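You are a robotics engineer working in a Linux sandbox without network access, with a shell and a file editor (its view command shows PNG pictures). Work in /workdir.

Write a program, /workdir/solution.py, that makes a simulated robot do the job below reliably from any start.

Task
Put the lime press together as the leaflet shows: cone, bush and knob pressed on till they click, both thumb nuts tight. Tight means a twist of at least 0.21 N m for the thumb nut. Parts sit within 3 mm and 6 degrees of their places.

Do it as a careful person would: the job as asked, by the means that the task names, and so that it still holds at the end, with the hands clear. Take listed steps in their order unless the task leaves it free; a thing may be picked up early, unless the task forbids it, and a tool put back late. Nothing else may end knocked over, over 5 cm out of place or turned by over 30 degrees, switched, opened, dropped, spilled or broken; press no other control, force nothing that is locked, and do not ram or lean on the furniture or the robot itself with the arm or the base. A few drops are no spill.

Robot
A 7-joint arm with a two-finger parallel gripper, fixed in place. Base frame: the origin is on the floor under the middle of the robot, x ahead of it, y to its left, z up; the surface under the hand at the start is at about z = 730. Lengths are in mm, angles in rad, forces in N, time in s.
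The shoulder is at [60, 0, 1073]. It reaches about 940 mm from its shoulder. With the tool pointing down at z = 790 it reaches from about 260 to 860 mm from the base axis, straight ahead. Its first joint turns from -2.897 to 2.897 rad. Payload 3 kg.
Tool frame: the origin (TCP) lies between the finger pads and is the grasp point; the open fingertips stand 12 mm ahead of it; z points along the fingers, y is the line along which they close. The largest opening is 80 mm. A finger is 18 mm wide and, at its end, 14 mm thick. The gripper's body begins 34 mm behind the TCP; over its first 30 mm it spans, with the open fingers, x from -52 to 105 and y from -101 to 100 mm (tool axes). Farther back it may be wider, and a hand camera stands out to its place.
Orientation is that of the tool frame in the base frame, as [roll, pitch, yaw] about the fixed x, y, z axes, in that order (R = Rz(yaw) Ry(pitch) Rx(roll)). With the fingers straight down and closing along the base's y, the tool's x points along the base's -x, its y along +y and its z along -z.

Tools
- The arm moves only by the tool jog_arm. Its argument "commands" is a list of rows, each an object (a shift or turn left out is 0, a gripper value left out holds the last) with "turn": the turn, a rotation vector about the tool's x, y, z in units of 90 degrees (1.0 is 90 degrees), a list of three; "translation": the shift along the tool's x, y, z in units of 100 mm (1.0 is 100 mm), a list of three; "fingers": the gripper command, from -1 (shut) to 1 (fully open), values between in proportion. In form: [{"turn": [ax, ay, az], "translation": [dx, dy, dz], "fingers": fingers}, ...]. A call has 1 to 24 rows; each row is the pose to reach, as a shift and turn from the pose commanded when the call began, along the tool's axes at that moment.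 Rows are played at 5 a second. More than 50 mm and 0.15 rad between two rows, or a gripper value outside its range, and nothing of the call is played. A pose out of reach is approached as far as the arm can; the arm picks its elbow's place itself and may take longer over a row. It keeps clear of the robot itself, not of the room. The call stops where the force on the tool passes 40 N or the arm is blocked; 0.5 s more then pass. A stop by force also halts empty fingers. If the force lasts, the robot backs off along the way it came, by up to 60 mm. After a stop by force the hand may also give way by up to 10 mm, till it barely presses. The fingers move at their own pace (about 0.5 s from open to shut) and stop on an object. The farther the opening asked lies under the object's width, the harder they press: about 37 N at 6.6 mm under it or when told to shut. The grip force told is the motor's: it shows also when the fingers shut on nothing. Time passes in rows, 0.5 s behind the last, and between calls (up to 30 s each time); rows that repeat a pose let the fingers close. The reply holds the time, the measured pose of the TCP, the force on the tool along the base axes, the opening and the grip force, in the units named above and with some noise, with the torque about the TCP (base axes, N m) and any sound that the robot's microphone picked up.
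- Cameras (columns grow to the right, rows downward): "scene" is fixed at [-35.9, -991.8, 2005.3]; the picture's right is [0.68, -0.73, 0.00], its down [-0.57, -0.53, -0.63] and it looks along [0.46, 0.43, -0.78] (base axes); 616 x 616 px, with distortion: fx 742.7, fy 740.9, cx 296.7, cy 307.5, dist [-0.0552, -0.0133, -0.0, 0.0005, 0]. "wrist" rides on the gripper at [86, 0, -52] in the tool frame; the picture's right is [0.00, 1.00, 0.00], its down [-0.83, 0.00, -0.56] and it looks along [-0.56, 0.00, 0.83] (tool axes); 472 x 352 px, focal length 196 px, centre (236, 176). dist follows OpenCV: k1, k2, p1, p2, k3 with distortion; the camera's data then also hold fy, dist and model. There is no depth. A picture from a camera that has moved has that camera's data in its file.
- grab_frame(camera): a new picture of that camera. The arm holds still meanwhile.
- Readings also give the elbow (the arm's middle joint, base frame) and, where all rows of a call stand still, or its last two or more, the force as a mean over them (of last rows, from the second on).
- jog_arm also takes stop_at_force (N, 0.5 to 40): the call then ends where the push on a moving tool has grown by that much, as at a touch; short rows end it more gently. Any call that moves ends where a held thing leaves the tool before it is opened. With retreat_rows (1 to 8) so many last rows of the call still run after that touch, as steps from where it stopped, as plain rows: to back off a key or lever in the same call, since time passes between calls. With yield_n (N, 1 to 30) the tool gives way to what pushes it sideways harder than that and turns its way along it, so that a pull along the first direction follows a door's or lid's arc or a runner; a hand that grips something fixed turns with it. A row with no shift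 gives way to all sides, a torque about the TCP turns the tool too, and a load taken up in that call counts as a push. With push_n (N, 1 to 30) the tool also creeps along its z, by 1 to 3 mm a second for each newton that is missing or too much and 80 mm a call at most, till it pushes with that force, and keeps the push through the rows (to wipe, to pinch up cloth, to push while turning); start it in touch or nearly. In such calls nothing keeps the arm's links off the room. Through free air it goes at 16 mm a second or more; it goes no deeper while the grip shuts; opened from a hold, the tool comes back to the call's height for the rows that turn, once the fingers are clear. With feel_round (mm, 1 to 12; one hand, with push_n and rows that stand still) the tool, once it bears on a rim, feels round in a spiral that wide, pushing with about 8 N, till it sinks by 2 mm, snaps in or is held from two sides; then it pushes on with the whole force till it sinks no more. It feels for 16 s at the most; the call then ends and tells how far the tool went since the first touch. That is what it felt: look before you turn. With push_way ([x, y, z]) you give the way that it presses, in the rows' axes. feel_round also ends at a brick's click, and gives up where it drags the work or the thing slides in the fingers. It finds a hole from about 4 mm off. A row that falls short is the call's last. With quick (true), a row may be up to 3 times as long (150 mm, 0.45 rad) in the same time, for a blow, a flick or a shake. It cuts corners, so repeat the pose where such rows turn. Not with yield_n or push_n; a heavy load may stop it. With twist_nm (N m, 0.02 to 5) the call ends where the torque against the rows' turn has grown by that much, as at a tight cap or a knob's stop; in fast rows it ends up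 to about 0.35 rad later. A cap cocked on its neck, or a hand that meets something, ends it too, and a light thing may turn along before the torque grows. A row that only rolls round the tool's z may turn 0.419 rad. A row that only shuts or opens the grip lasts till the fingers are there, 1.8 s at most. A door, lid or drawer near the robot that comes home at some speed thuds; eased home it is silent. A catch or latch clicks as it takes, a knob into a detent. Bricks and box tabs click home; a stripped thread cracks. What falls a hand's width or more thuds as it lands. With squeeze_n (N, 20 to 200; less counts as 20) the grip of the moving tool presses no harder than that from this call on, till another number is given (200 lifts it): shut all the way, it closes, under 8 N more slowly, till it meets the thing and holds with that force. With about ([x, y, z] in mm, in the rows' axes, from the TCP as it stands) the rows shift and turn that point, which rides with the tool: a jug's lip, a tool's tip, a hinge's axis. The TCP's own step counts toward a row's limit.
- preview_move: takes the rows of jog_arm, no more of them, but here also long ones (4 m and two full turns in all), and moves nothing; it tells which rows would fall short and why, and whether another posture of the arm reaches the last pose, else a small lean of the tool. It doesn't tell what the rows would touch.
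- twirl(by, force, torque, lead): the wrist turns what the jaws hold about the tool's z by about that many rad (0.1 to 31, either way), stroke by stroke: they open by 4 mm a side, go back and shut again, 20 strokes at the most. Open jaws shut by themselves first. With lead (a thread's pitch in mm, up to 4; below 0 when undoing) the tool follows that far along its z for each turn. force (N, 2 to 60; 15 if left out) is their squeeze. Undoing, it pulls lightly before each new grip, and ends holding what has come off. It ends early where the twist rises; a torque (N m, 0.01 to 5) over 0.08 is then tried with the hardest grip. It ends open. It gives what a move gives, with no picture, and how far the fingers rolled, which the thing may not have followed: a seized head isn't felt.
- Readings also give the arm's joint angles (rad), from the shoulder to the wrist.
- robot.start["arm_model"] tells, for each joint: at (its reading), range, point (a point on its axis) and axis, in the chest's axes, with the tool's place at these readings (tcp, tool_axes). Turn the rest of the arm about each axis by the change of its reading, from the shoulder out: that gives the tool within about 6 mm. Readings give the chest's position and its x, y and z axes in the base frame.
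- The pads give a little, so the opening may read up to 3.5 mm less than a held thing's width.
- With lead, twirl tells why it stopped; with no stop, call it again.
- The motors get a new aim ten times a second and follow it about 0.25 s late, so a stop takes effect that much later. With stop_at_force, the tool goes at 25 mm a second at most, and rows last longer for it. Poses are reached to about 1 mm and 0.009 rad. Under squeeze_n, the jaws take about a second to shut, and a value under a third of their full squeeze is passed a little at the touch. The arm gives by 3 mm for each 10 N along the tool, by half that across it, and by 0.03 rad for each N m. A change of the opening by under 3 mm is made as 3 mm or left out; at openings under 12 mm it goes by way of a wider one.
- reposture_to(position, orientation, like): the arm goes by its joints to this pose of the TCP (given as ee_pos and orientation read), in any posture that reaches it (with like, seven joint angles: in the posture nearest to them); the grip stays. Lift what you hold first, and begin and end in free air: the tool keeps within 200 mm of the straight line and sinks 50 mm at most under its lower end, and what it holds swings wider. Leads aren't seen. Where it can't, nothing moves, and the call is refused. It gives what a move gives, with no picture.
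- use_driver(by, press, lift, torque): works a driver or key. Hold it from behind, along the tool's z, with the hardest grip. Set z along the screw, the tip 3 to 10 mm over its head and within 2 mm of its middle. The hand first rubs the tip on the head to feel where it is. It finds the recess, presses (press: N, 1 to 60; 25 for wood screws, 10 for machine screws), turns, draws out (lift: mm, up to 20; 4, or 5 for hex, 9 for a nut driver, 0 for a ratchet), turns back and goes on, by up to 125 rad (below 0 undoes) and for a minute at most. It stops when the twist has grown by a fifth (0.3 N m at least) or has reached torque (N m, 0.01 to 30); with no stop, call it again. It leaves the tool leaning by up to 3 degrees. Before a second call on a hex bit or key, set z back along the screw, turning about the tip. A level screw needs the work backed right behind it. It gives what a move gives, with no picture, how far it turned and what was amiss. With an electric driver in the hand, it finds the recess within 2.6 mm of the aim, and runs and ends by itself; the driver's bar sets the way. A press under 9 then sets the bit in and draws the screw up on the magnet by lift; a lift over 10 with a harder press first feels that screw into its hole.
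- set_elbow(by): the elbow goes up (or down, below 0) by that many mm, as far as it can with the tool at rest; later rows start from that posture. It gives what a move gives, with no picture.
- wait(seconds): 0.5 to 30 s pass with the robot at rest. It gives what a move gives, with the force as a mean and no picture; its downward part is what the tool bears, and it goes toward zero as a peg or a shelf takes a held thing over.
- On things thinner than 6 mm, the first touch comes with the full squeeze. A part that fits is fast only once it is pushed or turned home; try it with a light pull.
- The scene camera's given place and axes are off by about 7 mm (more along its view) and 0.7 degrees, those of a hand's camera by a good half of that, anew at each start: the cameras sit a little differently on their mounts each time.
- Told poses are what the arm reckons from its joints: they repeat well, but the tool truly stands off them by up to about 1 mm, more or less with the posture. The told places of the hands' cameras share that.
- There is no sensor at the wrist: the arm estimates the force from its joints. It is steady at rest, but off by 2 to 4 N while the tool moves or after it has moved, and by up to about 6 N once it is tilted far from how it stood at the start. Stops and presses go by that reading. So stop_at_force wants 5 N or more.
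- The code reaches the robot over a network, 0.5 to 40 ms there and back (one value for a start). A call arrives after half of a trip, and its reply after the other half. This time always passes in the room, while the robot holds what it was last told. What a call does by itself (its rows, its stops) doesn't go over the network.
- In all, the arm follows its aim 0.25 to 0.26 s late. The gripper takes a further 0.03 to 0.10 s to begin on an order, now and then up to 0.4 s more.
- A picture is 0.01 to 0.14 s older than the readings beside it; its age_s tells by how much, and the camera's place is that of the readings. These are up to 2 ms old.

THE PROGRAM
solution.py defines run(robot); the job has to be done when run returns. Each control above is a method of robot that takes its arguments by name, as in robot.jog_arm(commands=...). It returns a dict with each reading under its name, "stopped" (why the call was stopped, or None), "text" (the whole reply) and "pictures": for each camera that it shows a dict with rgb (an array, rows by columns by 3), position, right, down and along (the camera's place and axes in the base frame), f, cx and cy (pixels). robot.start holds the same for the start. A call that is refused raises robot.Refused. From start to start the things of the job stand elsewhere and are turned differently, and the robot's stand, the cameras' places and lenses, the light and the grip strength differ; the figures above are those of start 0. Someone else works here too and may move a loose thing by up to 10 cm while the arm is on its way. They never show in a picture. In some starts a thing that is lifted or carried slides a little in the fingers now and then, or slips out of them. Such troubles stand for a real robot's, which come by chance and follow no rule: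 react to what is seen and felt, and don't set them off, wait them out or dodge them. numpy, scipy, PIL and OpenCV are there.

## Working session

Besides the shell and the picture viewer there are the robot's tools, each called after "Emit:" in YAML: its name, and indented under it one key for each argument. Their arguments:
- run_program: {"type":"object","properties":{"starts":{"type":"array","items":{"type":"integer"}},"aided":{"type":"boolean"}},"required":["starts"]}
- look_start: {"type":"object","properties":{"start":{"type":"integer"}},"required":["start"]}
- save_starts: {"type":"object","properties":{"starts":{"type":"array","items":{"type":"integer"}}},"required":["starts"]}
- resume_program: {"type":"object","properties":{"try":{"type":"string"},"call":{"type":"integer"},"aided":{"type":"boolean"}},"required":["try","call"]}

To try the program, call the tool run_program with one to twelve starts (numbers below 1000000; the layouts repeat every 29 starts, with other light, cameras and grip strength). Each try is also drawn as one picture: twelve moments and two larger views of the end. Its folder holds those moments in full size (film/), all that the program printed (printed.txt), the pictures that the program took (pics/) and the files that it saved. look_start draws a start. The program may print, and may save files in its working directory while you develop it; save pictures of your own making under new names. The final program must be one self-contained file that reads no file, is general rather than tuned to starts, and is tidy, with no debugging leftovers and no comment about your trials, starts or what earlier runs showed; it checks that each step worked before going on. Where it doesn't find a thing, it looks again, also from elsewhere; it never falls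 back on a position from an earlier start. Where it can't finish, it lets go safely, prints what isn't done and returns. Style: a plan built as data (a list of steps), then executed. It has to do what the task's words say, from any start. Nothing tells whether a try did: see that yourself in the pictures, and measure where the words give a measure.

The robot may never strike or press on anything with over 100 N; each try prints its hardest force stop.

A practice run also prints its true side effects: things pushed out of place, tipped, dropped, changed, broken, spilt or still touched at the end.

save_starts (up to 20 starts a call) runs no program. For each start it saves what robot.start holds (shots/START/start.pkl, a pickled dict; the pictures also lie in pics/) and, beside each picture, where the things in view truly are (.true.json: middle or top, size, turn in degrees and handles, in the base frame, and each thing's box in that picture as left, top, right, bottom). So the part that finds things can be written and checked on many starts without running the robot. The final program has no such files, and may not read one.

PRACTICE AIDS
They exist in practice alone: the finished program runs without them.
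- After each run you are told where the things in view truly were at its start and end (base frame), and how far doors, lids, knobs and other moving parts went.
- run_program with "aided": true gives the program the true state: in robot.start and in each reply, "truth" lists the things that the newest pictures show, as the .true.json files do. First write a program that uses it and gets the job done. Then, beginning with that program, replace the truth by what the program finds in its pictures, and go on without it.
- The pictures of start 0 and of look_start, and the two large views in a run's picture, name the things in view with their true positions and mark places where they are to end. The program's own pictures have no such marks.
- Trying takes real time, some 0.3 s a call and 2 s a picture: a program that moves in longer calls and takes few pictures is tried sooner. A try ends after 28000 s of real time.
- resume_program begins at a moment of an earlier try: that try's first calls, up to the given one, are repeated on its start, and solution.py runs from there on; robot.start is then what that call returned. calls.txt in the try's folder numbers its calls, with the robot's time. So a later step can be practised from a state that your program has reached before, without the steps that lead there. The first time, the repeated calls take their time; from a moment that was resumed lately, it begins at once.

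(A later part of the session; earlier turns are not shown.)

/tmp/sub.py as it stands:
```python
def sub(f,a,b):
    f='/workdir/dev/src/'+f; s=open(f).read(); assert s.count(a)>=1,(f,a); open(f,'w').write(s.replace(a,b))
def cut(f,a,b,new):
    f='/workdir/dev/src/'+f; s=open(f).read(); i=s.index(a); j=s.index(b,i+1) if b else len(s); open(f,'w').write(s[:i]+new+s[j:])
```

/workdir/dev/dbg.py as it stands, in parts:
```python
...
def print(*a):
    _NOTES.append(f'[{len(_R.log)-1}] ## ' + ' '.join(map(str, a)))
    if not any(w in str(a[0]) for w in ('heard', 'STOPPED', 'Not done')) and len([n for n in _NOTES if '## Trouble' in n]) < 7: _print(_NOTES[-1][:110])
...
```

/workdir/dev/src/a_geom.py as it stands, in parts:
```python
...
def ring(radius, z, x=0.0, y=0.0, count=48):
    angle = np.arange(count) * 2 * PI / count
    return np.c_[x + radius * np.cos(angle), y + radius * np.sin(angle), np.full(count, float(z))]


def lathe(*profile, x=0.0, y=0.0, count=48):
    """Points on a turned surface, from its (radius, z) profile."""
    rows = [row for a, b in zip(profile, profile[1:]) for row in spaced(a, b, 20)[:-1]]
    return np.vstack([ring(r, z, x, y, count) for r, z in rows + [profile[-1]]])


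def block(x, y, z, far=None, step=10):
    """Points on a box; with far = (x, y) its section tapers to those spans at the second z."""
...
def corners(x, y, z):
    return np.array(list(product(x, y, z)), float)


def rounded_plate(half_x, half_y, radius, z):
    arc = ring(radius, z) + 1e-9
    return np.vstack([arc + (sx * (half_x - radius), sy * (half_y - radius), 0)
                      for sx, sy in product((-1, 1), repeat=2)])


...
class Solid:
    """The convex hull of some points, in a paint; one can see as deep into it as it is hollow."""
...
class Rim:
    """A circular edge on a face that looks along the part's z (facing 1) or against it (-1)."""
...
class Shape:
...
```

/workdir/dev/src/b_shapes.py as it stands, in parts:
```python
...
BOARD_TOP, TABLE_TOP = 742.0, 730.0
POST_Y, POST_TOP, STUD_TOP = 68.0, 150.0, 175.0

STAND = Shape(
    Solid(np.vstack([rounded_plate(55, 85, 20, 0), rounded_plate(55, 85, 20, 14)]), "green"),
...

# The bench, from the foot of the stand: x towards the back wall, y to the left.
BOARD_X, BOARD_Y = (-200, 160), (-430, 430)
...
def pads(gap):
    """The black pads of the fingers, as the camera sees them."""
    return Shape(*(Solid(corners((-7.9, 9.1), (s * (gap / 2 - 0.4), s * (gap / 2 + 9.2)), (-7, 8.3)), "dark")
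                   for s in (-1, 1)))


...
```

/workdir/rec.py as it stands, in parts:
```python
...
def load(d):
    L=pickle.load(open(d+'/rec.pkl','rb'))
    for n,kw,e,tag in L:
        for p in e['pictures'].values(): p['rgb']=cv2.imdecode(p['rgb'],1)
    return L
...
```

```bash
cd /workdir && cat dev/src/i_fit.py dev/src/j_plan.py dev/dbg.py dev/rec.py; cat dev/lib.py | head -120; cat dev/sub.py
```

```text
# ---------------------------------------------------------------- putting parts together

class Fitter:
    """Carries out the steps of the leaflet: place, press and tighten."""

    NUDGES = ((0, 0), (0, 0), (1, 0), (-1, 0), (0, 1), (0, -1), (1.2, 1.2), (-1.2, -1.2), (1.2, -1.2), (-1.2, 1.2))
    PUSHES = (14, 20, 25, 30, 30)
    TWIST, PITCH = 0.4, 1.25

    def __init__(self, hands):
        self.hands, self.scout, self.mover = hands, hands.scout, hands.mover
        self.arm, self.bench, self.eye = hands.arm, hands.bench, hands.eye

    def over(self, seat, height, spin=0.0):
        """The pose of a part at a height over its seat."""
        return self.bench.stand.pose @ frame((0, seat.y, height), spin * UP)

    def height(self):
        """How high the load's foot is above the stand's."""
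        return (self.arm.pose @ self.mover.grip)[2, 3] - BOARD_TOP

    def line_up(self, seat):
        """Brings the load over its seat; tells its spin there and how low the hand can take it."""
        part, grip = self.mover.load, self.mover.grip
        spins = np.arange(24) * PI / 12 if part.round else (PI / 2, -PI / 2)
        options = list(product(seat.height + seat.proud + np.arange(13), spins))
        goals = [self.over(seat, *option) @ inv(grip) for option in options]
        costs = [0.3 * (height - seat.height) for height, _ in options]
        rises = [max(seat.entry + 22, 130) - height for height, _ in options]
        approach = self.mover.choose(goals, costs, min(80, part.width + 12), rises, close=self.bench.press)
        if approach is None:
            raise Trouble(f"the {part.name} can't be seated with this grip")
        self.mover.travel(approach)
        lowest = inv(self.bench.stand.pose) @ approach.goal @ grip
        note('line up', round(heading(lowest[:3, 0]) / DEG), 'drop', round(lowest[2, 3] - seat.height - seat.proud), 'cost', round(approach.cost, 2))
        return heading(lowest[:3, 0]), lowest[2, 3]

    def measure(self, seat):
        """Measures the load and the press in the same pictures; tells how far off the seat's axis to aim."""
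        hover, pictures = self.arm.aim, []
        for side in seat.peeks:
            self.mover.slide(hover @ frame((0, side, 0)))
            pictures.append(self.eye.snap())
            self.hands.check_grip(pictures[-1])
        self.mover.slide(hover)
        self.scout.track_press(pictures, (0, seat.y, seat.height))
        if seat.onto == "stand":
            return np.zeros(3)
        mate = next((part for part in self.bench.press[1:] if part.name == seat.onto), Body(STUD, self.over(seat, 0)))
        others = [part for part in self.bench.press[1:] if part is not mate]
        pose = self.eye.fit(mate, (0.8, 0.8, 0, 0.004, 0.004, 0), pictures, others, (4, 2.5, 1.5))
        note('mate', round(self.eye.likeness(Body(mate.shape, pose), pictures, others), 2), (pose - mate.pose)[:2, 3])
        along = (BOARD_TOP + seat.entry - pose[2, 3]) / pose[2, 2]
        return apply(pose, along * UP) - self.over(seat, seat.entry)[:3, 3]

    def insert(self, seat):
        """Lowers the load to its seat, lifting it clear and aiming anew wherever it is held up."""
        spin, lowest = self.line_up(seat)

        def hand(height, shift):
            return shifted(self.over(seat, height, spin), shift) @ inv(self.mover.grip)

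        if self.height() > seat.entry + 30:
            self.mover.slide(hand(seat.entry + 22, self.measure(seat)))
        for nudge in self.NUDGES:
            nudge = self.arm.pose[:3, :2] @ nudge * (1, 1, 0)
            aside = self.measure(seat) + nudge
            self.mover.slide(hand(seat.entry + 6, aside))
            if self.mover.feel(hand(max(seat.entry - 10, lowest), aside)) and seat.entry - 10 > lowest:
                self.mover.feel(hand(lowest, nudge))
            note('insert', aside[:2], 'short by', round(self.height() - lowest, 1), self.arm.state['contact_force'])
            if self.height() < lowest + 2.5:
                return
            self.mover.slide(shifted(self.arm.aim, (seat.entry + 22 - self.height()) * UP), step=9)
        raise Trouble(f"the {seat.part} doesn't go into its place")

    def sits(self, part, height):
        """Tells by sight whether the part sits level at a height over its seat."""
        seat = part.seat
        spin = heading((inv(self.bench.stand.pose) @ part.pose)[:3, 0])
        part.pose = self.over(seat, height, spin)
        pictures = self.scout.look_at(part)
        self.scout.track_press(pictures, (0, seat.y, height))
        others, play = self.bench.things(but=[part]), 0 if part.round else 0.02
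        level, free = (Body(part.shape, self.eye.fit(part, spread, pictures, others, (6, 4, 2.5, 1.5)))
                       for spread in ((1, 1, 0, 0, 0, play), (3, 3, 3, 0.06, 0.06, play)))
        scores = [self.eye.likeness(body, pictures, others) for body in (level, free)]
        note('sits', part.name, np.round(scores, 2), level.middle - part.middle, free.middle - part.middle, free)
        sits = scores[0] > max(0.25, 0.65 * scores[1]) and norm(level.middle - part.middle) < 3
        part.pose = (level if sits else free).pose
        return sits

    def place(self, seat):
        """Puts the nearest loose part of its kind into the seat."""
        loose = [part for part in self.bench.parts if part.name == seat.part and not part.seat]
        part = min(loose, key=lambda part: np.inf if part.pose is None else
                   norm(part.middle - self.over(seat, 0)[:3, 3]))
        self.hands.fetch(part)
        self.insert(seat)
        self.hands.release()
        part.seat = seat
        self.mover.slide(shifted(self.arm.aim, 45 * UP))
        if not self.sits(part, seat.height + seat.proud):
            part.seat = None
            raise Trouble(f"the {part.name} doesn't sit in its place")

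    def come_down_on(self, part, height, gap):
        """Lowers the upright hand till its TCP is on a seated part's axis, at a height above its foot."""
        goals = [hand_frame(part.pose[:3, 3] + (height + 2) * UP, yaw) for yaw in np.arange(24) * PI / 12]
        approach = self.mover.choose(goals, 0, gap, 45, close=self.bench.press)
        if approach is None:
            raise Trouble(f"the {part.name} can't be reached")
        goal = shifted(approach.goal, self.hands.reach_for(part, approach) - 2 * UP)
        self.arm.set_gap(gap)
        self.mover.slide(shifted(goal, 20 * UP))
        self.mover.feel(goal)
        if self.arm.pose[2, 3] > goal[2, 3] + 4:
            raise Trouble(f"the fingers met something on the way to the {part.name}")

    def press(self, seat):
        """Presses on the part till it clicks, with a fingertip either side of the rod where that stands out."""
        part = self.bench.part_in(seat)
        top = part.shape.points[:, 2].max()
        self.come_down_on(part, top + FINGERTIP, 15 if seat.height + top < seat.entry else 0)
        for force in self.PUSHES:
            part.fast = part.fast or self.arm.push_down(force)
        note('pressed', self.arm.pose[2, 3], self.arm.state['contact_force'], part.fast)
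        part.seat = seat if part.fast else None
        self.mover.slide(shifted(self.arm.aim, 45 * UP))
        if not part.fast:
            raise Trouble(f"the {part.name} didn't click")
        part.pose = shifted(part.pose, -seat.proud * UP)
        note('after', self.sits(part, seat.height))

    def tighten(self, seat):
        """Runs the nut down its stud till the twist shows that it is tight."""
        part = self.bench.part_in(seat)
        self.come_down_on(part, part.hold, part.width + 10)
        for _ in range(5):
            self.arm.command("twirl", by=12, force=15, torque=self.TWIST, lead=self.PITCH)
            note('twirl', self.arm.pose[:3, 3], self.arm.state['stopped'], self.arm.state.get('fingers rolled'), self.arm.state['contact_force'])
            if self.arm.state["stopped"]:
                break
        tight = "torque" in (self.arm.state["stopped"] or "")
        self.arm.set_gap(part.width + 12)
        self.mover.slide(shifted(self.arm.aim, 45 * UP))
        part.fast = self.sits(part, seat.height) and tight
        if not part.fast:
            raise Trouble(f"the {part.name} isn't tight")

    def is_done(self, action, seat):
        part = self.bench.part_in(seat)
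        return part is not None and (action == "place" or part.fast)

    def recover(self):
        """Gets the hand clear and empty after trouble, and looks how things stand."""
        if not self.mover.load and self.arm.gap > 4:
            self.arm.set_gap(self.arm.gap + 8 * (self.arm.state["grasp_force"] > 5))
        if self.arm.aim[2, 3] < BOARD_TOP + 260:
            self.mover.feel(shifted(self.arm.aim, 30 * UP), 15)
        if self.mover.load:
            self.hands.stage()
        self.scout.take_stock()


# ---------------------------------------------------------------- the plan

KIT = (
    dict(name="cup", shape=CUP, width=58, waist=40, hold=46),
    dict(name="sieve", shape=SIEVE, width=58, waist=16, hold=21.8),
    dict(name="cone", shape=CONE, width=36, waist=11, hold=17),
    dict(name="plunger", shape=PLUNGER, width=10, waist=90, hold=104),
    dict(name="cross bar", shape=BAR, width=32, waist=8, hold=13.2, round=False),
    dict(name="bush", shape=BUSH, width=28, waist=15.5, hold=23),
    dict(name="thumb nut", shape=NUT, width=29.6, waist=11.5, hold=14.5),
    dict(name="thumb nut", shape=NUT, width=29.6, waist=11.5, hold=14.5),
    dict(name="knob", shape=KNOB, width=38, waist=20, hold=21),
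)

IN_RING = Seat("cup", onto="stand", entry=22, height=14)
ON_CUP = Seat("sieve", onto="cup", entry=74, height=66)
IN_SIEVE = Seat("cone", onto="sieve", entry=92, height=80, proud=1)
ON_CONE = Seat("plunger", onto="cone", entry=116, height=80)
ON_POSTS = Seat("cross bar", onto="stand", entry=205, height=150, peeks=(-45, 45))
IN_BAR = Seat("bush", onto="plunger", entry=205, height=152, proud=1)
RIGHT_STUD = Seat("thumb nut", onto="stud", entry=175, height=162, proud=7, y=-POST_Y)
LEFT_STUD = Seat("thumb nut", onto="stud", entry=175, height=162, proud=7, y=POST_Y)
ON_ROD = Seat("knob", onto="plunger", entry=205, height=195, proud=1.5)

PLAN = (
    ("place", IN_RING),
    ("place", ON_CUP),
    ("place", IN_SIEVE),
    ("press", IN_SIEVE),
    ("place", ON_CONE),
    ("place", ON_POSTS),
    ("place", IN_BAR),
    ("press", IN_BAR),
    ("place", RIGHT_STUD),
    ("tighten", RIGHT_STUD),
    ("place", LEFT_STUD),
    ("tighten", LEFT_STUD),
    ("place", ON_ROD),
    ("press", ON_ROD),
)

TRIES = 8


def attempt(action, *arguments):
    """Runs an action; tells whether it went without trouble."""
    try:
        action(*arguments)
    except Trouble as trouble:
        print(f"Trouble: {trouble}")
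        return False
    return True


def run(robot):
    mover = Mover(Arm(robot), Bench([Part(pose=None, **entry) for entry in KIT]))
    scout = Scout(mover)
    fitter = Fitter(Hands(scout))
    tries, left = dict.fromkeys(PLAN, 0), list(PLAN)
    if any(attempt(scout.begin) for _ in range(3)):
        while left and tries[left[0]] < TRIES:
            action, seat = left[0]
            tries[action, seat] += 1
            if not attempt(getattr(fitter, action), seat):
                any(attempt(fitter.recover) for _ in range(3))
            left = [step for step in PLAN if not fitter.is_done(*step)]
        attempt(mover.travel, mover.perch)
    for action, seat in left:
        print(f"Not done: {action} the {seat.part}")
    if not left:
        print("The lime press is put together.")

_R = None; _NOTES = []
_NAMES = {id(CUP):'steel juice cup',id(SIEVE):'pip sieve',id(CONE):'ribbed cone',id(PLUNGER):'plunger',id(BAR):'cross bar',id(BUSH):'guide bush',id(NUT):'thumb nut',id(KNOB):'push knob'}
def _fmt(a):
    if isinstance(a, Body):
        if a.pose is None: return 'None'
        s = f'{a.middle.round(1)} t{tilt_of(a.pose)/DEG:.0f}'
        T = [t for t in _R.truth or [] if t['name'] == _NAMES.get(id(a.shape))]
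        if T:
            t = min(T, key=lambda t: norm(t['centre'] - a.middle)); s += f' (true {t["centre"]} t{t["tilt"]})'
        return s
    if isinstance(a, np.ndarray): return str(a.round(2))
    return str(a)
def note(*a): _NOTES.append(f'[{len(_R.log)-1}] ' + ' '.join(_fmt(x) for x in a))
_print = print
def print(*a):
    _NOTES.append(f'[{len(_R.log)-1}] ## ' + ' '.join(map(str, a)))
    if not any(w in str(a[0]) for w in ('heard', 'STOPPED', 'Not done')) and len([n for n in _NOTES if '## Trouble' in n]) < 7: _print(_NOTES[-1][:110])
_run = run
def run(robot):
    global _R
    _R = _Rec(robot); t0 = _tm.process_time()
    try: _run(_R)
    except Exception: _NOTES.append(_tb.format_exc()); raise
    finally:
        _R.save(); _NOTES.append(f'cpu {_tm.process_time()-t0:.0f} pics {_R.npic} calls {len(_R.log)}'); open('notes.txt', 'w').write('\n'.join(_NOTES) + '\n')


# ================= development recorder =================
import pickle as _pk, time as _tm, traceback as _tb
np.set_printoptions(precision=2, suppress=True, linewidth=170)
class _Rec:
    def __init__(s, robot):
        s._r = robot; s.start = robot.start; s.Refused = robot.Refused; s.log = []; s.tag = ''; s.truth = {}; s.npic = 0
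        s._keep('start', {}, robot.start)
    def _keep(s, name, kw, r):
        e = dict(r); e.pop('text', None)
        e['pictures'] = {c: {**p, 'rgb': cv2.imencode('.png', p['rgb'])[1]} for c, p in (r.get('pictures') or {}).items()}
        s.log.append((name, kw, e, s.tag))
        if r.get('truth') is not None: s.truth = r['truth']
    def __getattr__(s, name):
        f = getattr(s._r, name)
        def call(**kw):
            r = f(**kw); s._keep(name, kw, r)
            if name == 'grab_frame': s.npic += 1
            if r.get('stopped') and 'stop_at_force' not in kw and name != 'twirl': print(f'  [{len(s.log)-1}] STOPPED {name}: {r["stopped"]} F={r.get("contact_force")} p={r.get("ee_pos")}')
            if r.get('heard'): print(f'  [{len(s.log)-1}] heard {r["heard"]} in {name}')
            return r
        return call
    def save(s): _pk.dump(s.log, open('rec.pkl', 'wb'))
import glob, sys, time, pickle
sys.path.insert(0,'/workdir')
for _f in sorted(glob.glob('/workdir/dev/src/*.py')): exec(compile(open(_f).read(),_f,'exec'))
from rec import load, br, sheet, label
np.set_printoptions(precision=2,suppress=True,linewidth=170)
SH={'steel juice cup':CUP,'pip sieve':SIEVE,'ribbed cone':CONE,'plunger':PLUNGER,'cross bar':BAR,'guide bush':BUSH,'thumb nut':NUT,'push knob':KNOB}
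class FakeRobot:
    def __init__(s,start): s.start=start
def replay(d,keep=None):
    L=load(d); arm=Arm(FakeRobot(L[0][2])); eye=Eye(arm); P=[]; gap=80
    for i,(n,kw,e,tag) in enumerate(L):
        gap=e.get('finger_gap',gap)
        if n=='grab_frame' and 'wrist' in e['pictures'] and (keep is None or tag in keep):
            p=Picture(e['pictures']['wrist'],eye,gap); p.tag=tag; p.i=i; p.truth=e.get('truth'); p.gap=gap; P.append(p)
    return L,eye,P
def draw(p,bodies,others=(),scale=2,size=None,at=None):
    im=np.clip(p.colour[:,:,::-1]*215,0,255).astype(np.uint8); im=cv2.resize(im,None,fx=scale,fy=scale,interpolation=cv2.INTER_CUBIC)
    for b in bodies:
        for q in (p.outline(b,[o for o in others if o is not b],spacing=3).pixels+0.5)*scale-0.5: cv2.circle(im,tuple((q*8).round().astype(int)),6,(255,0,255),-1,cv2.LINE_AA,3)
    if size: im=cv2.getRectSubPix(im,(size,size),tuple(map(float,np.clip(p.project(bodies[0].middle if at is None else at),0,p.size)*scale)))
    return im
STANDS={0:(682,-100,0),1:(588.4,446.9,45),3:(588.4,446.9,45),5:(517.7,517.6,45),7:(682,-50,0),9:(682,-150,0),15:(682,0,0),19:(682,-50,0),20:(623.7,482.2,45),23:(553,482.2,45),25:(732,-50,0),27:(411.6,-553,-45)}
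def calib(s,tags=('first','survey','cal'),z=.01,keep=None):
    L,eye,P=replay(f'runs/017_start{s}',keep); x,y,a=STANDS[s]; s0=frame((x,y,742),a*DEG*UP)
    site=eye.fit(Body(STAND,s0),(10,10,0,0,0,.05),[p for p in P if p.tag in tags],[],reaches=(12,8,5,3,2,1.5,1.5),calibrate=True)
    return eye,P,site
def truths(P):
    d={}
    for p in P:
        for t in p.truth or []: d[(t['name'],tuple(t['centre']))]=t
    return list(d.values())
from scipy.spatial import cKDTree
def dimfit(build,dims,items,rounds=4,reach=2,verbose=True):
    """build(**dims)->Shape; dims name->(value,sd); items: (pictures, pose, others, placer, spread)"""
    names=list(dims); x0=np.array([dims[k][0] for k in names],float); sd=np.array([dims[k][1] for k in names],float); x=x0.copy(); poses=[it[1] for it in items]
    for r in range(rounds):
        mk=lambda x:build(**dict(zip(names,x))); sh=mk(x); shs=[mk(x+0.3*e) for e in np.eye(len(x))]; H=np.diag(1/sd**2); g=(x-x0)/sd**2; allm=[]
        for k,(pics,_,others,placer,spread) in enumerate(items):
            eye=pics[0].eye; poses[k]=T=eye.fit(Body(sh,poses[k]),spread,pics,others,reaches=(4,reach,1.5) if r==0 else (1.5,)); Js=[];ms=[];ws=[];Ps=[]
            for p in pics:
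                o=p.outline(Body(sh,T),others)
                if len(o.points)<5: continue
                e,q=p.find_edges(o,reach); m=((o.pixels-e)*o.normals).sum(1)-eye.bleed*(o.paints!='hole'); J=[]
                for s2 in shs:
                    o2=p.outline(Body(s2,T),None,spacing=0.7); d,i=cKDTree(np.c_[o2.pixels,3*o2.normals]).query(np.c_[o.pixels,3*o.normals]); J.append(np.where(d<2,((o2.pixels[i]-o.pixels)*o.normals).sum(1)/0.3,0))
                Pj=[((p.project(apply(T@frame(0.01*s[:3],0.01*s[3:]),o.points))-o.pixels)*o.normals).sum(1)/0.01 for s in np.diag(np.array(spread)+1e-6)]
                Js.append(np.transpose(J+Pj)); ms.append(m); ws.append(3*q/(1+(m/0.5)**2)); allm+=list(m[q>.5])
            if not Js: continue
            J=np.vstack(Js); m=np.concatenate(ms); w=np.concatenate(ws); n=len(x); A=J.T*w@J; b=J.T@(w*m); Ai=inv(A[n:,n:]+np.eye(len(spread)))
            H+=A[:n,:n]-A[:n,n:]@Ai@A[n:,:n]; g+=b[:n]-A[:n,n:]@Ai@b[n:]
        x=x-np.linalg.solve(H,g)
    if verbose: print({k:round(float(v),2) for k,v in zip(names,x)},'mad',round(float(np.median(np.abs(allm))),3))
    return mk(x),poses

def cached(s,keep=None):
    L,eye,P=replay(f'runs/017_start{s}',keep); eye.mount,eye.bleed,site,T=pickle.load(open('/workdir/dev/cal017.pkl','rb'))[s]
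    return eye,P,site,T
def tbody(t): return Body(SH[t['name']],frame(np.array(t['centre'])-SH[t['name']].middle,t['yaw']*DEG*UP))
def kit():
    return {'push knob':[Part(KNOB,None,'KNOB',38,20,22)],'pip sieve':[Part(SIEVE,None,'SIEVE',58,16,22)],'cross bar':[Part(BAR,None,'BAR',32,8,16.5,round=False)],'ribbed cone':[Part(CONE,None,'CONE',36,12,19)],'guide bush':[Part(BUSH,None,'BUSH',28,15.5,23)],
      'steel juice cup':[Part(CUP,None,'CUP',58,40,50)],'plunger':[Part(PLUNGER,None,'PLUNGER',10,100,108)],'thumb nut':[Part(NUT,None,'NUT',30,11,15),Part(NUT,None,'NUT',30,11,15)]}
def session(d):
    """replay a full run and recalibrate"""
    L=load(d); arm=Arm(FakeRobot(L[0][2])); eye=Eye(arm); gaps={}; gap=80
    for i,(n,kw,e,tag) in enumerate(L): gap=e.get('finger_gap',gap); gaps[i]=gap
    def pic(i):
        p=Picture(L[i][2]['pictures']['wrist'],eye,gaps[i]); p.truth=L[i][2].get('truth'); p.i=i; return p
    idx=[i for i,l in enumerate(L) if l[0]=='grab_frame']; P=[pic(i) for i in idx[:12]]
    bench=Bench([]); l,pose=Finder(eye,bench).stand(P[:1])
    site=eye.calibrate(Body(STAND,pose),P)
    return L,eye,pic,site
def note(*a): pass
import json
def layout(s):
    """offline world of a layout from its truth"""
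    start=pickle.load(open(f'/workdir/shots/{s}/start.pkl','rb')); T={}
    for f in glob.glob(f'/workdir/shots/{s}/pics/*.true.json'):
        d=json.load(open(f))
        for t in (d if isinstance(d,list) else d.get('things') or list(d.values())[0]): T[(t['name'],tuple(t['centre']))]=t
    return start,list(T.values())
STANDS.update({4:(588.4,446.9,45),6:(682,-50,0)})
def world(s):
    st,T=layout(s); x=[t for t in T if t['name']=='press stand']
    if x: x,y,a=*x[0]['centre'][:2],x[0]['yaw']+90
    elif s in STANDS: x,y,a=STANDS[s]
    else: return None
    bench=Bench([Part(pose=None,**e) for e in KIT]); bench.set_site(frame((x,y,742),a*DEG*UP)); mover=Mover(Arm(FakeRobot(st)),bench)
    for t in T:
        if t['name'] in SH:
            p=next(p for p in bench.parts if p.shape is SH[t['name']] and p.pose is None)
            p.pose=frame(t['centre'],t['yaw']*DEG*UP)@frame(turn=(t['tilt']*DEG,0,0))@frame(-p.shape.middle)
    return Fitter(Hands(Scout(mover)))
STANDS.update({8:(588.4,446.9,45)})
def quick(d):
    """session with cached calibration"""
    L=load(d); arm=Arm(FakeRobot(L[0][2])); eye=Eye(arm); gaps={}; gap=80
    for i,(n,kw,e,tag) in enumerate(L): gap=e.get('finger_gap',gap); gaps[i]=gap
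    def pic(i):
        p=Picture(L[i][2]['pictures']['wrist'],eye,gaps[i]); p.truth=L[i][2].get('truth'); p.i=i; p.gap=gaps[i]; return p
    eye.mount,eye.bleed,site=pickle.load(open('/tmp/cal.pkl','rb'))[d]
    return L,eye,pic,site,[i for i,l in enumerate(L) if l[0]=='grab_frame']
import re
def picks(name,runs=None,limit=14):
    """(eye, inspect pictures, hover picture, held picture, body) of straight picks of a part"""
    out=[]; shape=next(e['shape'] for e in KIT if e['name']==name)
    for d in runs or pickle.load(open('/tmp/cal.pkl','rb')):
        N=open(d+'/notes.txt').read().split('\n'); Q=None
        for k,l in enumerate(N):
            m=re.match(r'\[(\d+)\] inspect '+name+r' \S+ \[(.*?)\] t0 ',l)
            if not m or k+2>=len(N) or not re.match(r'\[\d+\] hover .* lean 0',N[k+1]) or '] gap' not in N[k+2]: continue
            Q=Q or quick(d); L,eye,pic,site,idx=Q; j=idx.index(int(m[1])); c=np.array(m[2].split(),float)
            if abs(c[2]-742-shape.middle[2])>3: continue
            P=[pic(i) for i in idx[j-1:j+3]]; yaw=heading(P[2].hand[:3,0])
            out.append((eye,P[:2],P[2],P[3],Body(shape,frame((*c[:2],742),yaw*UP))))
            if len(out)>=limit: return out
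    return out
def sub(f,a,b):
    f='/workdir/dev/src/'+f; s=open(f).read(); assert s.count(a)>=1,(f,a); open(f,'w').write(s.replace(a,b))
def cut(f,a,b,new):
    f='/workdir/dev/src/'+f; s=open(f).read(); i=s.index(a); j=s.index(b,i+1) if b else len(s); open(f,'w').write(s[:i]+new+s[j:])
```

```bash
cd /workdir && cat /tmp/t24.py; echo ------; cat /tmp/t20.py; ls runs | tail -40; df -h /workdir | tail -1; du -sh runs
```

```text
# global bundle adjustment: shared dims + pad gauge, per start mount turn/stand pose/bleed, per picture kinematic error
exec(open('/workdir/dev/lib.py').read())
import scipy.sparse as sp, scipy.sparse.linalg as spl
D=dict(gx=(0,2),gz=(0,2),
 s_z0=(0,1),s_z1=(14,.7),s_hx=(55,.15),s_hy=(85,.15),s_r=(20,1),s_pr=(7,.2),s_pt=(150,.2),s_sr=(4,.1),s_ch=(.7,.5),
 n_hb=(5.5,1),n_r=(14.7,.5),n_h=(4.2,.5),n_top=(17,.2),
 b_r0=(8.3,.5),b_z=(10,1),b_r=(14,.2),b_h=(5.4,.5),b_top=(21,.2),
 c_r0=(28.2,1),c_r=(29.2,.3),c_h=(25.6,1),c_top=(60,.2),
 k_r0=(11.5,1),k_z1=(13.7,1),k_r=(19,.3),k_z2=(26,1),k_r3=(12.6,1),k_top=(31,.3),
 o_r=(18,.3),o_z1=(17,1),o_r2=(15.1,1),o_r3=(9.9,1),o_top=(37,1),
 v_r0=(24.8,1),v_z=(8,.5),v_r=(29,.3),v_top=(24,.2),
 p_r=(24.4,.3),p_z=(39.4,1),p_r2=(21,2),p_z2=(42.7,1),p_rod=(5,.1),p_top=(125,.3))
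names=list(D); x0=np.array([D[k][0] for k in names],float); sd=np.array([D[k][1] for k in names],float); x=x0.copy()
def shapes(x):
    g=type('g',(),dict(zip(names,x)))
    return dict(
 s=Shape(Solid(np.vstack([rounded_plate(g.s_hx,g.s_hy,g.s_r,g.s_z0),rounded_plate(g.s_hx,g.s_hy,g.s_r,g.s_z1)]),'green'),*(Solid(lathe((g.s_pr,14),(g.s_pr,g.s_pt),y=y)) for y in(-68,68)),*(Solid(lathe((g.s_sr,g.s_pt),(g.s_sr,175-g.s_ch),(g.s_sr-g.s_ch,175),y=y)) for y in(-68,68))),
 n=Shape(Solid(lathe((8,0),(8,g.n_hb)),'dark'),Solid(lathe((g.n_r,g.n_hb),(g.n_r,g.n_top)),'dark'),rims=[Rim(ring(g.n_h,g.n_top))]),
 b=Shape(Solid(lathe((g.b_r0,0),(g.b_r0,g.b_z)),'gold'),Solid(lathe((g.b_r,g.b_z),(g.b_r,g.b_top)),'gold'),rims=[Rim(ring(g.b_h,g.b_top))]),
 c=Shape(Solid(lathe((g.c_r0,0),(g.c_r,1),(g.c_r,g.c_top))),rims=[Rim(ring(g.c_h,g.c_top))]),
 k=Shape(Solid(lathe((g.k_r0,0),(g.k_r0,9)),'red'),Solid(lathe((g.k_r0,9),(g.k_r,g.k_z1),(g.k_r,g.k_z2),(g.k_r3,g.k_top)),'red')),
 o=Shape(Solid(lathe((g.o_r,0),(g.o_r,g.o_z1),(g.o_r2,25),(g.o_r3,32),(.5,g.o_top)),'gold')),
 v=Shape(Solid(lathe((g.v_r0,0),(g.v_r0,g.v_z)),'orange'),Solid(lathe((g.v_r,g.v_z),(g.v_r,g.v_top)),'orange',hollow=14)),
 p=Shape(Solid(lathe((g.p_r,0),(g.p_r,g.p_z),(g.p_r2,g.p_z2))),Solid(lathe((g.p_rod,g.p_z2),(g.p_rod,g.p_top)))))
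KEY={'thumb nut':'n','bush':'b','cup':'c','knob':'k','cone':'o','sieve':'v','plunger':'p'}
starts=[]
for d in pickle.load(open('/tmp/cal.pkl','rb')):
    if d in('runs/027_start2','runs/023_start20','runs/020_start8'): continue
    L,eye,pic,site,idx=quick(d); S=dict(eye=eye,m0=eye.mount.copy(),b0=eye.bleed,u=np.zeros(4),items=[])
    S['items'].append(['s',site,[pic(i) for i in idx[:12]],np.zeros(3)])
    for nm,k in KEY.items():
        for e,I,h,g,b in picks(nm,[d],2):
            for p in I+[h]: p.eye=eye
            S['items'].append([k,b.pose,I+[h],np.zeros(3)])
    for it in S['items']:
        for p in it[2]:
            p.h0=p.hand.copy(); p.e=np.zeros(3); pn=shapes(x0)[it[0]].paint if False else None
            want={'s':'green','n':'dark','b':'gold','o':'gold','k':'red','v':'orange'}.get(it[0],'steel'); p.paints={want:p.paints[want].astype(np.float32)}
    starts.append(S); del L
print(len(starts),sum(len(it[2]) for S in starts for it in S['items']))
for rnd in range(5):
    sh=shapes(x); shs={k:shapes(x+0.3*e)[k[0]] for k,e in zip(names,np.eye(len(x))) if k[1]=='_'}
    N=len(x); prior=list(sd); val=list(x-x0); H={}; blocks=[]; upd=[]; allm={}
    for S in starts:
        eye=S['eye']; eye.mount=frame((x[0],0,x[1]),S['u'][:3])@S['m0']; eye.bleed=S['b0']+S['u'][3]
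        us=list(range(N,N+4)); N+=4; prior+=[.01,.01,.01,.3]; val+=list(S['u']); upd.append((S['u'],us))
        for it in S['items']:
            k,T0,P,t=it; T=T0@frame((*t[:2],0),(0,0,t[2])); ts=list(range(N,N+3)); N+=3; prior+=[5,5,.02 if k=='s' else 1e-5]; val+=list(t); upd.append((t,ts))
            for p in P:
                p.hand=shifted(p.h0,p.e); es=list(range(N,N+3)); N+=3; prior+=[.35]*3; val+=list(p.e); upd.append((p.e,es))
                o=p.outline(Body(sh[k],T),[])
                if len(o.points)<5: continue
                e,q=p.find_edges(o,3 if rnd==0 else 1.5); hole=o.paints=='hole'; m=((o.pixels-e)*o.normals).sum(1)-eye.bleed*~hole; J=[];cols=[]
                def dv(hand,mount,T): return ((p.pixels(apply(inv(hand@mount)@T,o.points))-o.pixels)*o.normals).sum(1)
                for nm,s2 in shs.items():
                    if nm[0]!=k: continue
                    o2=p.outline(Body(s2,T),None,spacing=0.7); d_,i=cKDTree(np.c_[o2.pixels,3*o2.normals]).query(np.c_[o.pixels,3*o.normals]); o3=p.outline(Body(sh[k],T),None,spacing=0.7); _,i3=cKDTree(np.c_[o3.pixels,3*o3.normals]).query(np.c_[o.pixels,3*o.normals])
                    J.append(np.where(d_<2,((o2.pixels[i]-o3.pixels[i3])*o.normals).sum(1)/0.3,0)); cols.append(names.index(nm))
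                E3=np.eye(3)
                J+=[dv(p.hand,frame(.01*E3[a])@eye.mount,T)/.01 for a in(0,2)]; cols+=[0,1]
                J+=[dv(p.hand,frame(turn=1e-4*a)@eye.mount,T)/1e-4 for a in E3]+[-1.0*~hole]; cols+=us
                J+=[dv(p.hand,eye.mount,T@frame(.01*a))/.01 for a in E3[:2]]+[dv(p.hand,eye.mount,T@frame(turn=1e-4*UP))/1e-4]; cols+=ts
                J+=[dv(shifted(p.hand,.01*a),eye.mount,T)/.01 for a in E3]; cols+=es
                J=np.array(J).T; w=1.0*q/(1+(m/0.5)**2); blocks.append((cols,J.T*w@J,J.T@(w*m))); allm.setdefault(k,[]).extend(m[q>.5])
    Hh=np.diag(1/np.square(prior)); g=np.array(val)/np.square(prior)
    for c,A,b in blocks: Hh[np.ix_(c,c)]+=A; g[c]+=b
    st=-np.linalg.solve(Hh,g); x+=st[:len(x)]
    for arr,c in upd: arr+=st[c]
    print({k:round(float(np.median(np.abs(v))),2) for k,v in allm.items()},x[:2],flush=True)
print({k:round(float(v),2) for k,v in zip(names,x)}); print(np.sqrt(np.diag(inv(Hh))[:2]))
print('turns',np.array([S['u'] for S in starts])*(57.3,57.3,57.3,1)); E=np.array([p.e for S in starts for it in S['items'] for p in it[2]]); print('kin',E.mean(0),E.std(0))
for k in 'snbckovp': E=np.array([p.e for S in starts for it in S['items'] if it[0]==k for p in it[2]]); print(k,E.mean(0),E.std(0))
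------
exec(open('/workdir/dev/lib.py').read())
import os
runs=sorted(glob.glob('runs/02[67]_start*'))+['runs/023_start13','runs/023_start20','runs/024_start4','runs/024_start6','runs/020_start8']
if not os.path.exists('/tmp/cal.pkl'):
    C={}
    for d in runs:
        L,eye,pic,site=session(d); C[d]=(eye.mount,eye.bleed,site)
    pickle.dump(C,open('/tmp/cal.pkl','wb'))
016_start0
016_start1
016_start15
017_start0
017_start1
017_start15
017_start19
017_start20
017_start23
017_start25
017_start27
017_start3
017_start5
017_start7
017_start9
018_start13
019_start13
019_start4
020_start13
020_start4
020_start6
020_start8
021_start13
021_start4
021_start6
022_start13
022_start20
023_start13
023_start20
024_start4
024_start6
025_start13
026_start2
026_start5
027_start0
027_start2
027_start20
027_start23
027_start25
027_start7
/dev/vda        252G  2.7G   79G   4% /
1.3G	runs
```

```bash
cd /workdir && cp -r dev/src /tmp/src_027 && cat > /tmp/e1.py <<'EOF'
exec(open('/workdir/dev/sub.py').read())
cut('b_shapes.py','STAND = Shape(','# The bench, from','''STUD_PROFILE = (4, POST_TOP), (4, STUD_TOP - 1), (3, STUD_TOP)

STAND = Shape(
    Solid(np.vstack([rounded_plate(54.8, 84.8, 20.6, z) for z in (1.6, 13.2)]), "green"),
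    *(Solid(lathe((7, 14), (7, POST_TOP), y=y)) for y in (-POST_Y, POST_Y)),
    *(Solid(lathe(*STUD_PROFILE, y=y)) for y in (-POST_Y, POST_Y)))
STUD = Shape(Solid(lathe(*STUD_PROFILE)))
CUP = Shape(Solid(lathe((28.2, 0), (29.2, 1), (29.2, 59.6))), rims=[Rim(ring(25.7, 59.6))])
SIEVE = Shape(Solid(lathe((25.2, 0), (25.2, 7.7)), "orange"), Solid(lathe((29, 7.7), (29, 23.8)), "orange", hollow=14))
CONE = Shape(Solid(lathe((17.9, 0), (17.9, 16.5), (14.9, 25), (9.4, 32), (0.5, 37)), "gold"))
PLUNGER = Shape(Solid(lathe((24.4, 0), (24.4, 38.2), (22.2, 42.2))), Solid(lathe((5, 42.2), (5, 125))))
BAR = Shape(Solid(block((-85, 85), (-16, 16), (0, 12)), "green"),
            rims=[Rim(ring(r, 12, x=x)) for r, x in ((4.3, -POST_Y), (8.8, 0), (4.3, POST_Y))])
BUSH = Shape(Solid(lathe((8.6, 0), (8.6, 10)), "gold"), Solid(lathe((13.9, 10), (13.9, 21)), "gold"),
             rims=[Rim(ring(5.4, 21)), Rim(ring(5.4, 0), -1)])
NUT = Shape(Solid(lathe((8.5, 0), (8.5, 5.1)), "dark"), Solid(lathe((14.7, 5.1), (14.7, 17)), "dark"),
            rims=[Rim(ring(4.2, 17)), Rim(ring(4.2, 0), -1)])
KNOB = Shape(Solid(lathe((12, 0), (12, 9)), "red"),
             Solid(lathe((12, 9), (18.9, 13.5), (18.9, 25.4), (12.6, 31)), "red"), rims=[Rim(ring(5.2, 0), -1)])

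''')
sub('b_shapes.py','corners((-7.9, 9.1), (s * (gap / 2 - 0.4), s * (gap / 2 + 9.2)), (-7, 8.3))','corners((-7.8, 9.2), (s * (gap / 2 - 0.4), s * (gap / 2 + 9.2)), (-5.9, 9.4))')
sub('b_shapes.py','POST_Y, POST_TOP, STUD_TOP = 68.0, 150.0, 175.0\n\nSTUD_PROFILE','POST_Y, POST_TOP, STUD_TOP = 68.0, 150.0, 175.0\nSTUD_PROFILE')
EOF
python3 /tmp/e1.py && mv /tmp/cal.pkl /tmp/cal_old.pkl && time python3 /tmp/t20.py && python3 - <<'EOF'
import pickle,numpy as np
np.set_printoptions(precision=2,suppress=True)
a=pickle.load(open('/tmp/cal_old.pkl','rb')); b=pickle.load(open('/tmp/cal.pkl','rb'))
for d in b: print(d,(b[d][0]-a[d][0])[:3,3],round(a[d][1],2),round(b[d][1],2),b[d][2][:3,3],np.degrees(np.arctan2(b[d][2][1,0],b[d][2][0,0])).round(2))
EOF
```

```text
runs/026_start2 [ 0.16 -0.01  1.29] 0.31 0.2 [731.83  50.   742.  ] 0.16
runs/026_start5 [0.23 0.01 1.23] 0.3 0.15 [517.62 517.24 742.  ] 45.14
runs/027_start0 [0.11 0.01 1.38] 0.35 0.22 [681.96 -99.61 742.  ] -0.33
runs/027_start2 [0.16 0.01 1.28] 0.31 0.19 [731.82  49.96 742.  ] 0.27
runs/027_start20 [ 0.27 -0.01  1.24] 0.26 0.14 [624.03 481.81 742.  ] 45.28
runs/027_start23 [ 0.18 -0.03  1.33] 0.28 0.15 [552.2  482.11 742.  ] 44.77
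runs/027_start25 [ 0.25 -0.01  1.19] 0.42 0.28 [731.86 -50.21 742.  ] 0.22
runs/027_start7 [ 0.19 -0.    1.21] 0.25 0.15 [681.63 -49.24 742.  ] -0.25
runs/023_start13 [ 0.22 -0.02  1.28] 0.34 0.2 [681.31   0.04 742.  ] -0.14
runs/023_start20 [ 0.24 -0.02  1.26] 0.38 0.24 [624.01 481.94 742.  ] 45.22
runs/024_start4 [ 0.22 -0.    1.25] 0.33 0.2 [587.54 447.57 742.  ] 45.07
runs/024_start6 [ 0.19 -0.01  1.3 ] 0.28 0.15 [682.34 -49.39 742.  ] -0.02
runs/020_start8 [0.16 0.01 1.3 ] 0.26 0.13 [588.04 446.91 742.  ] 45.07
real	0m17.787s
user	0m17.206s
sys	0m0.792s
```

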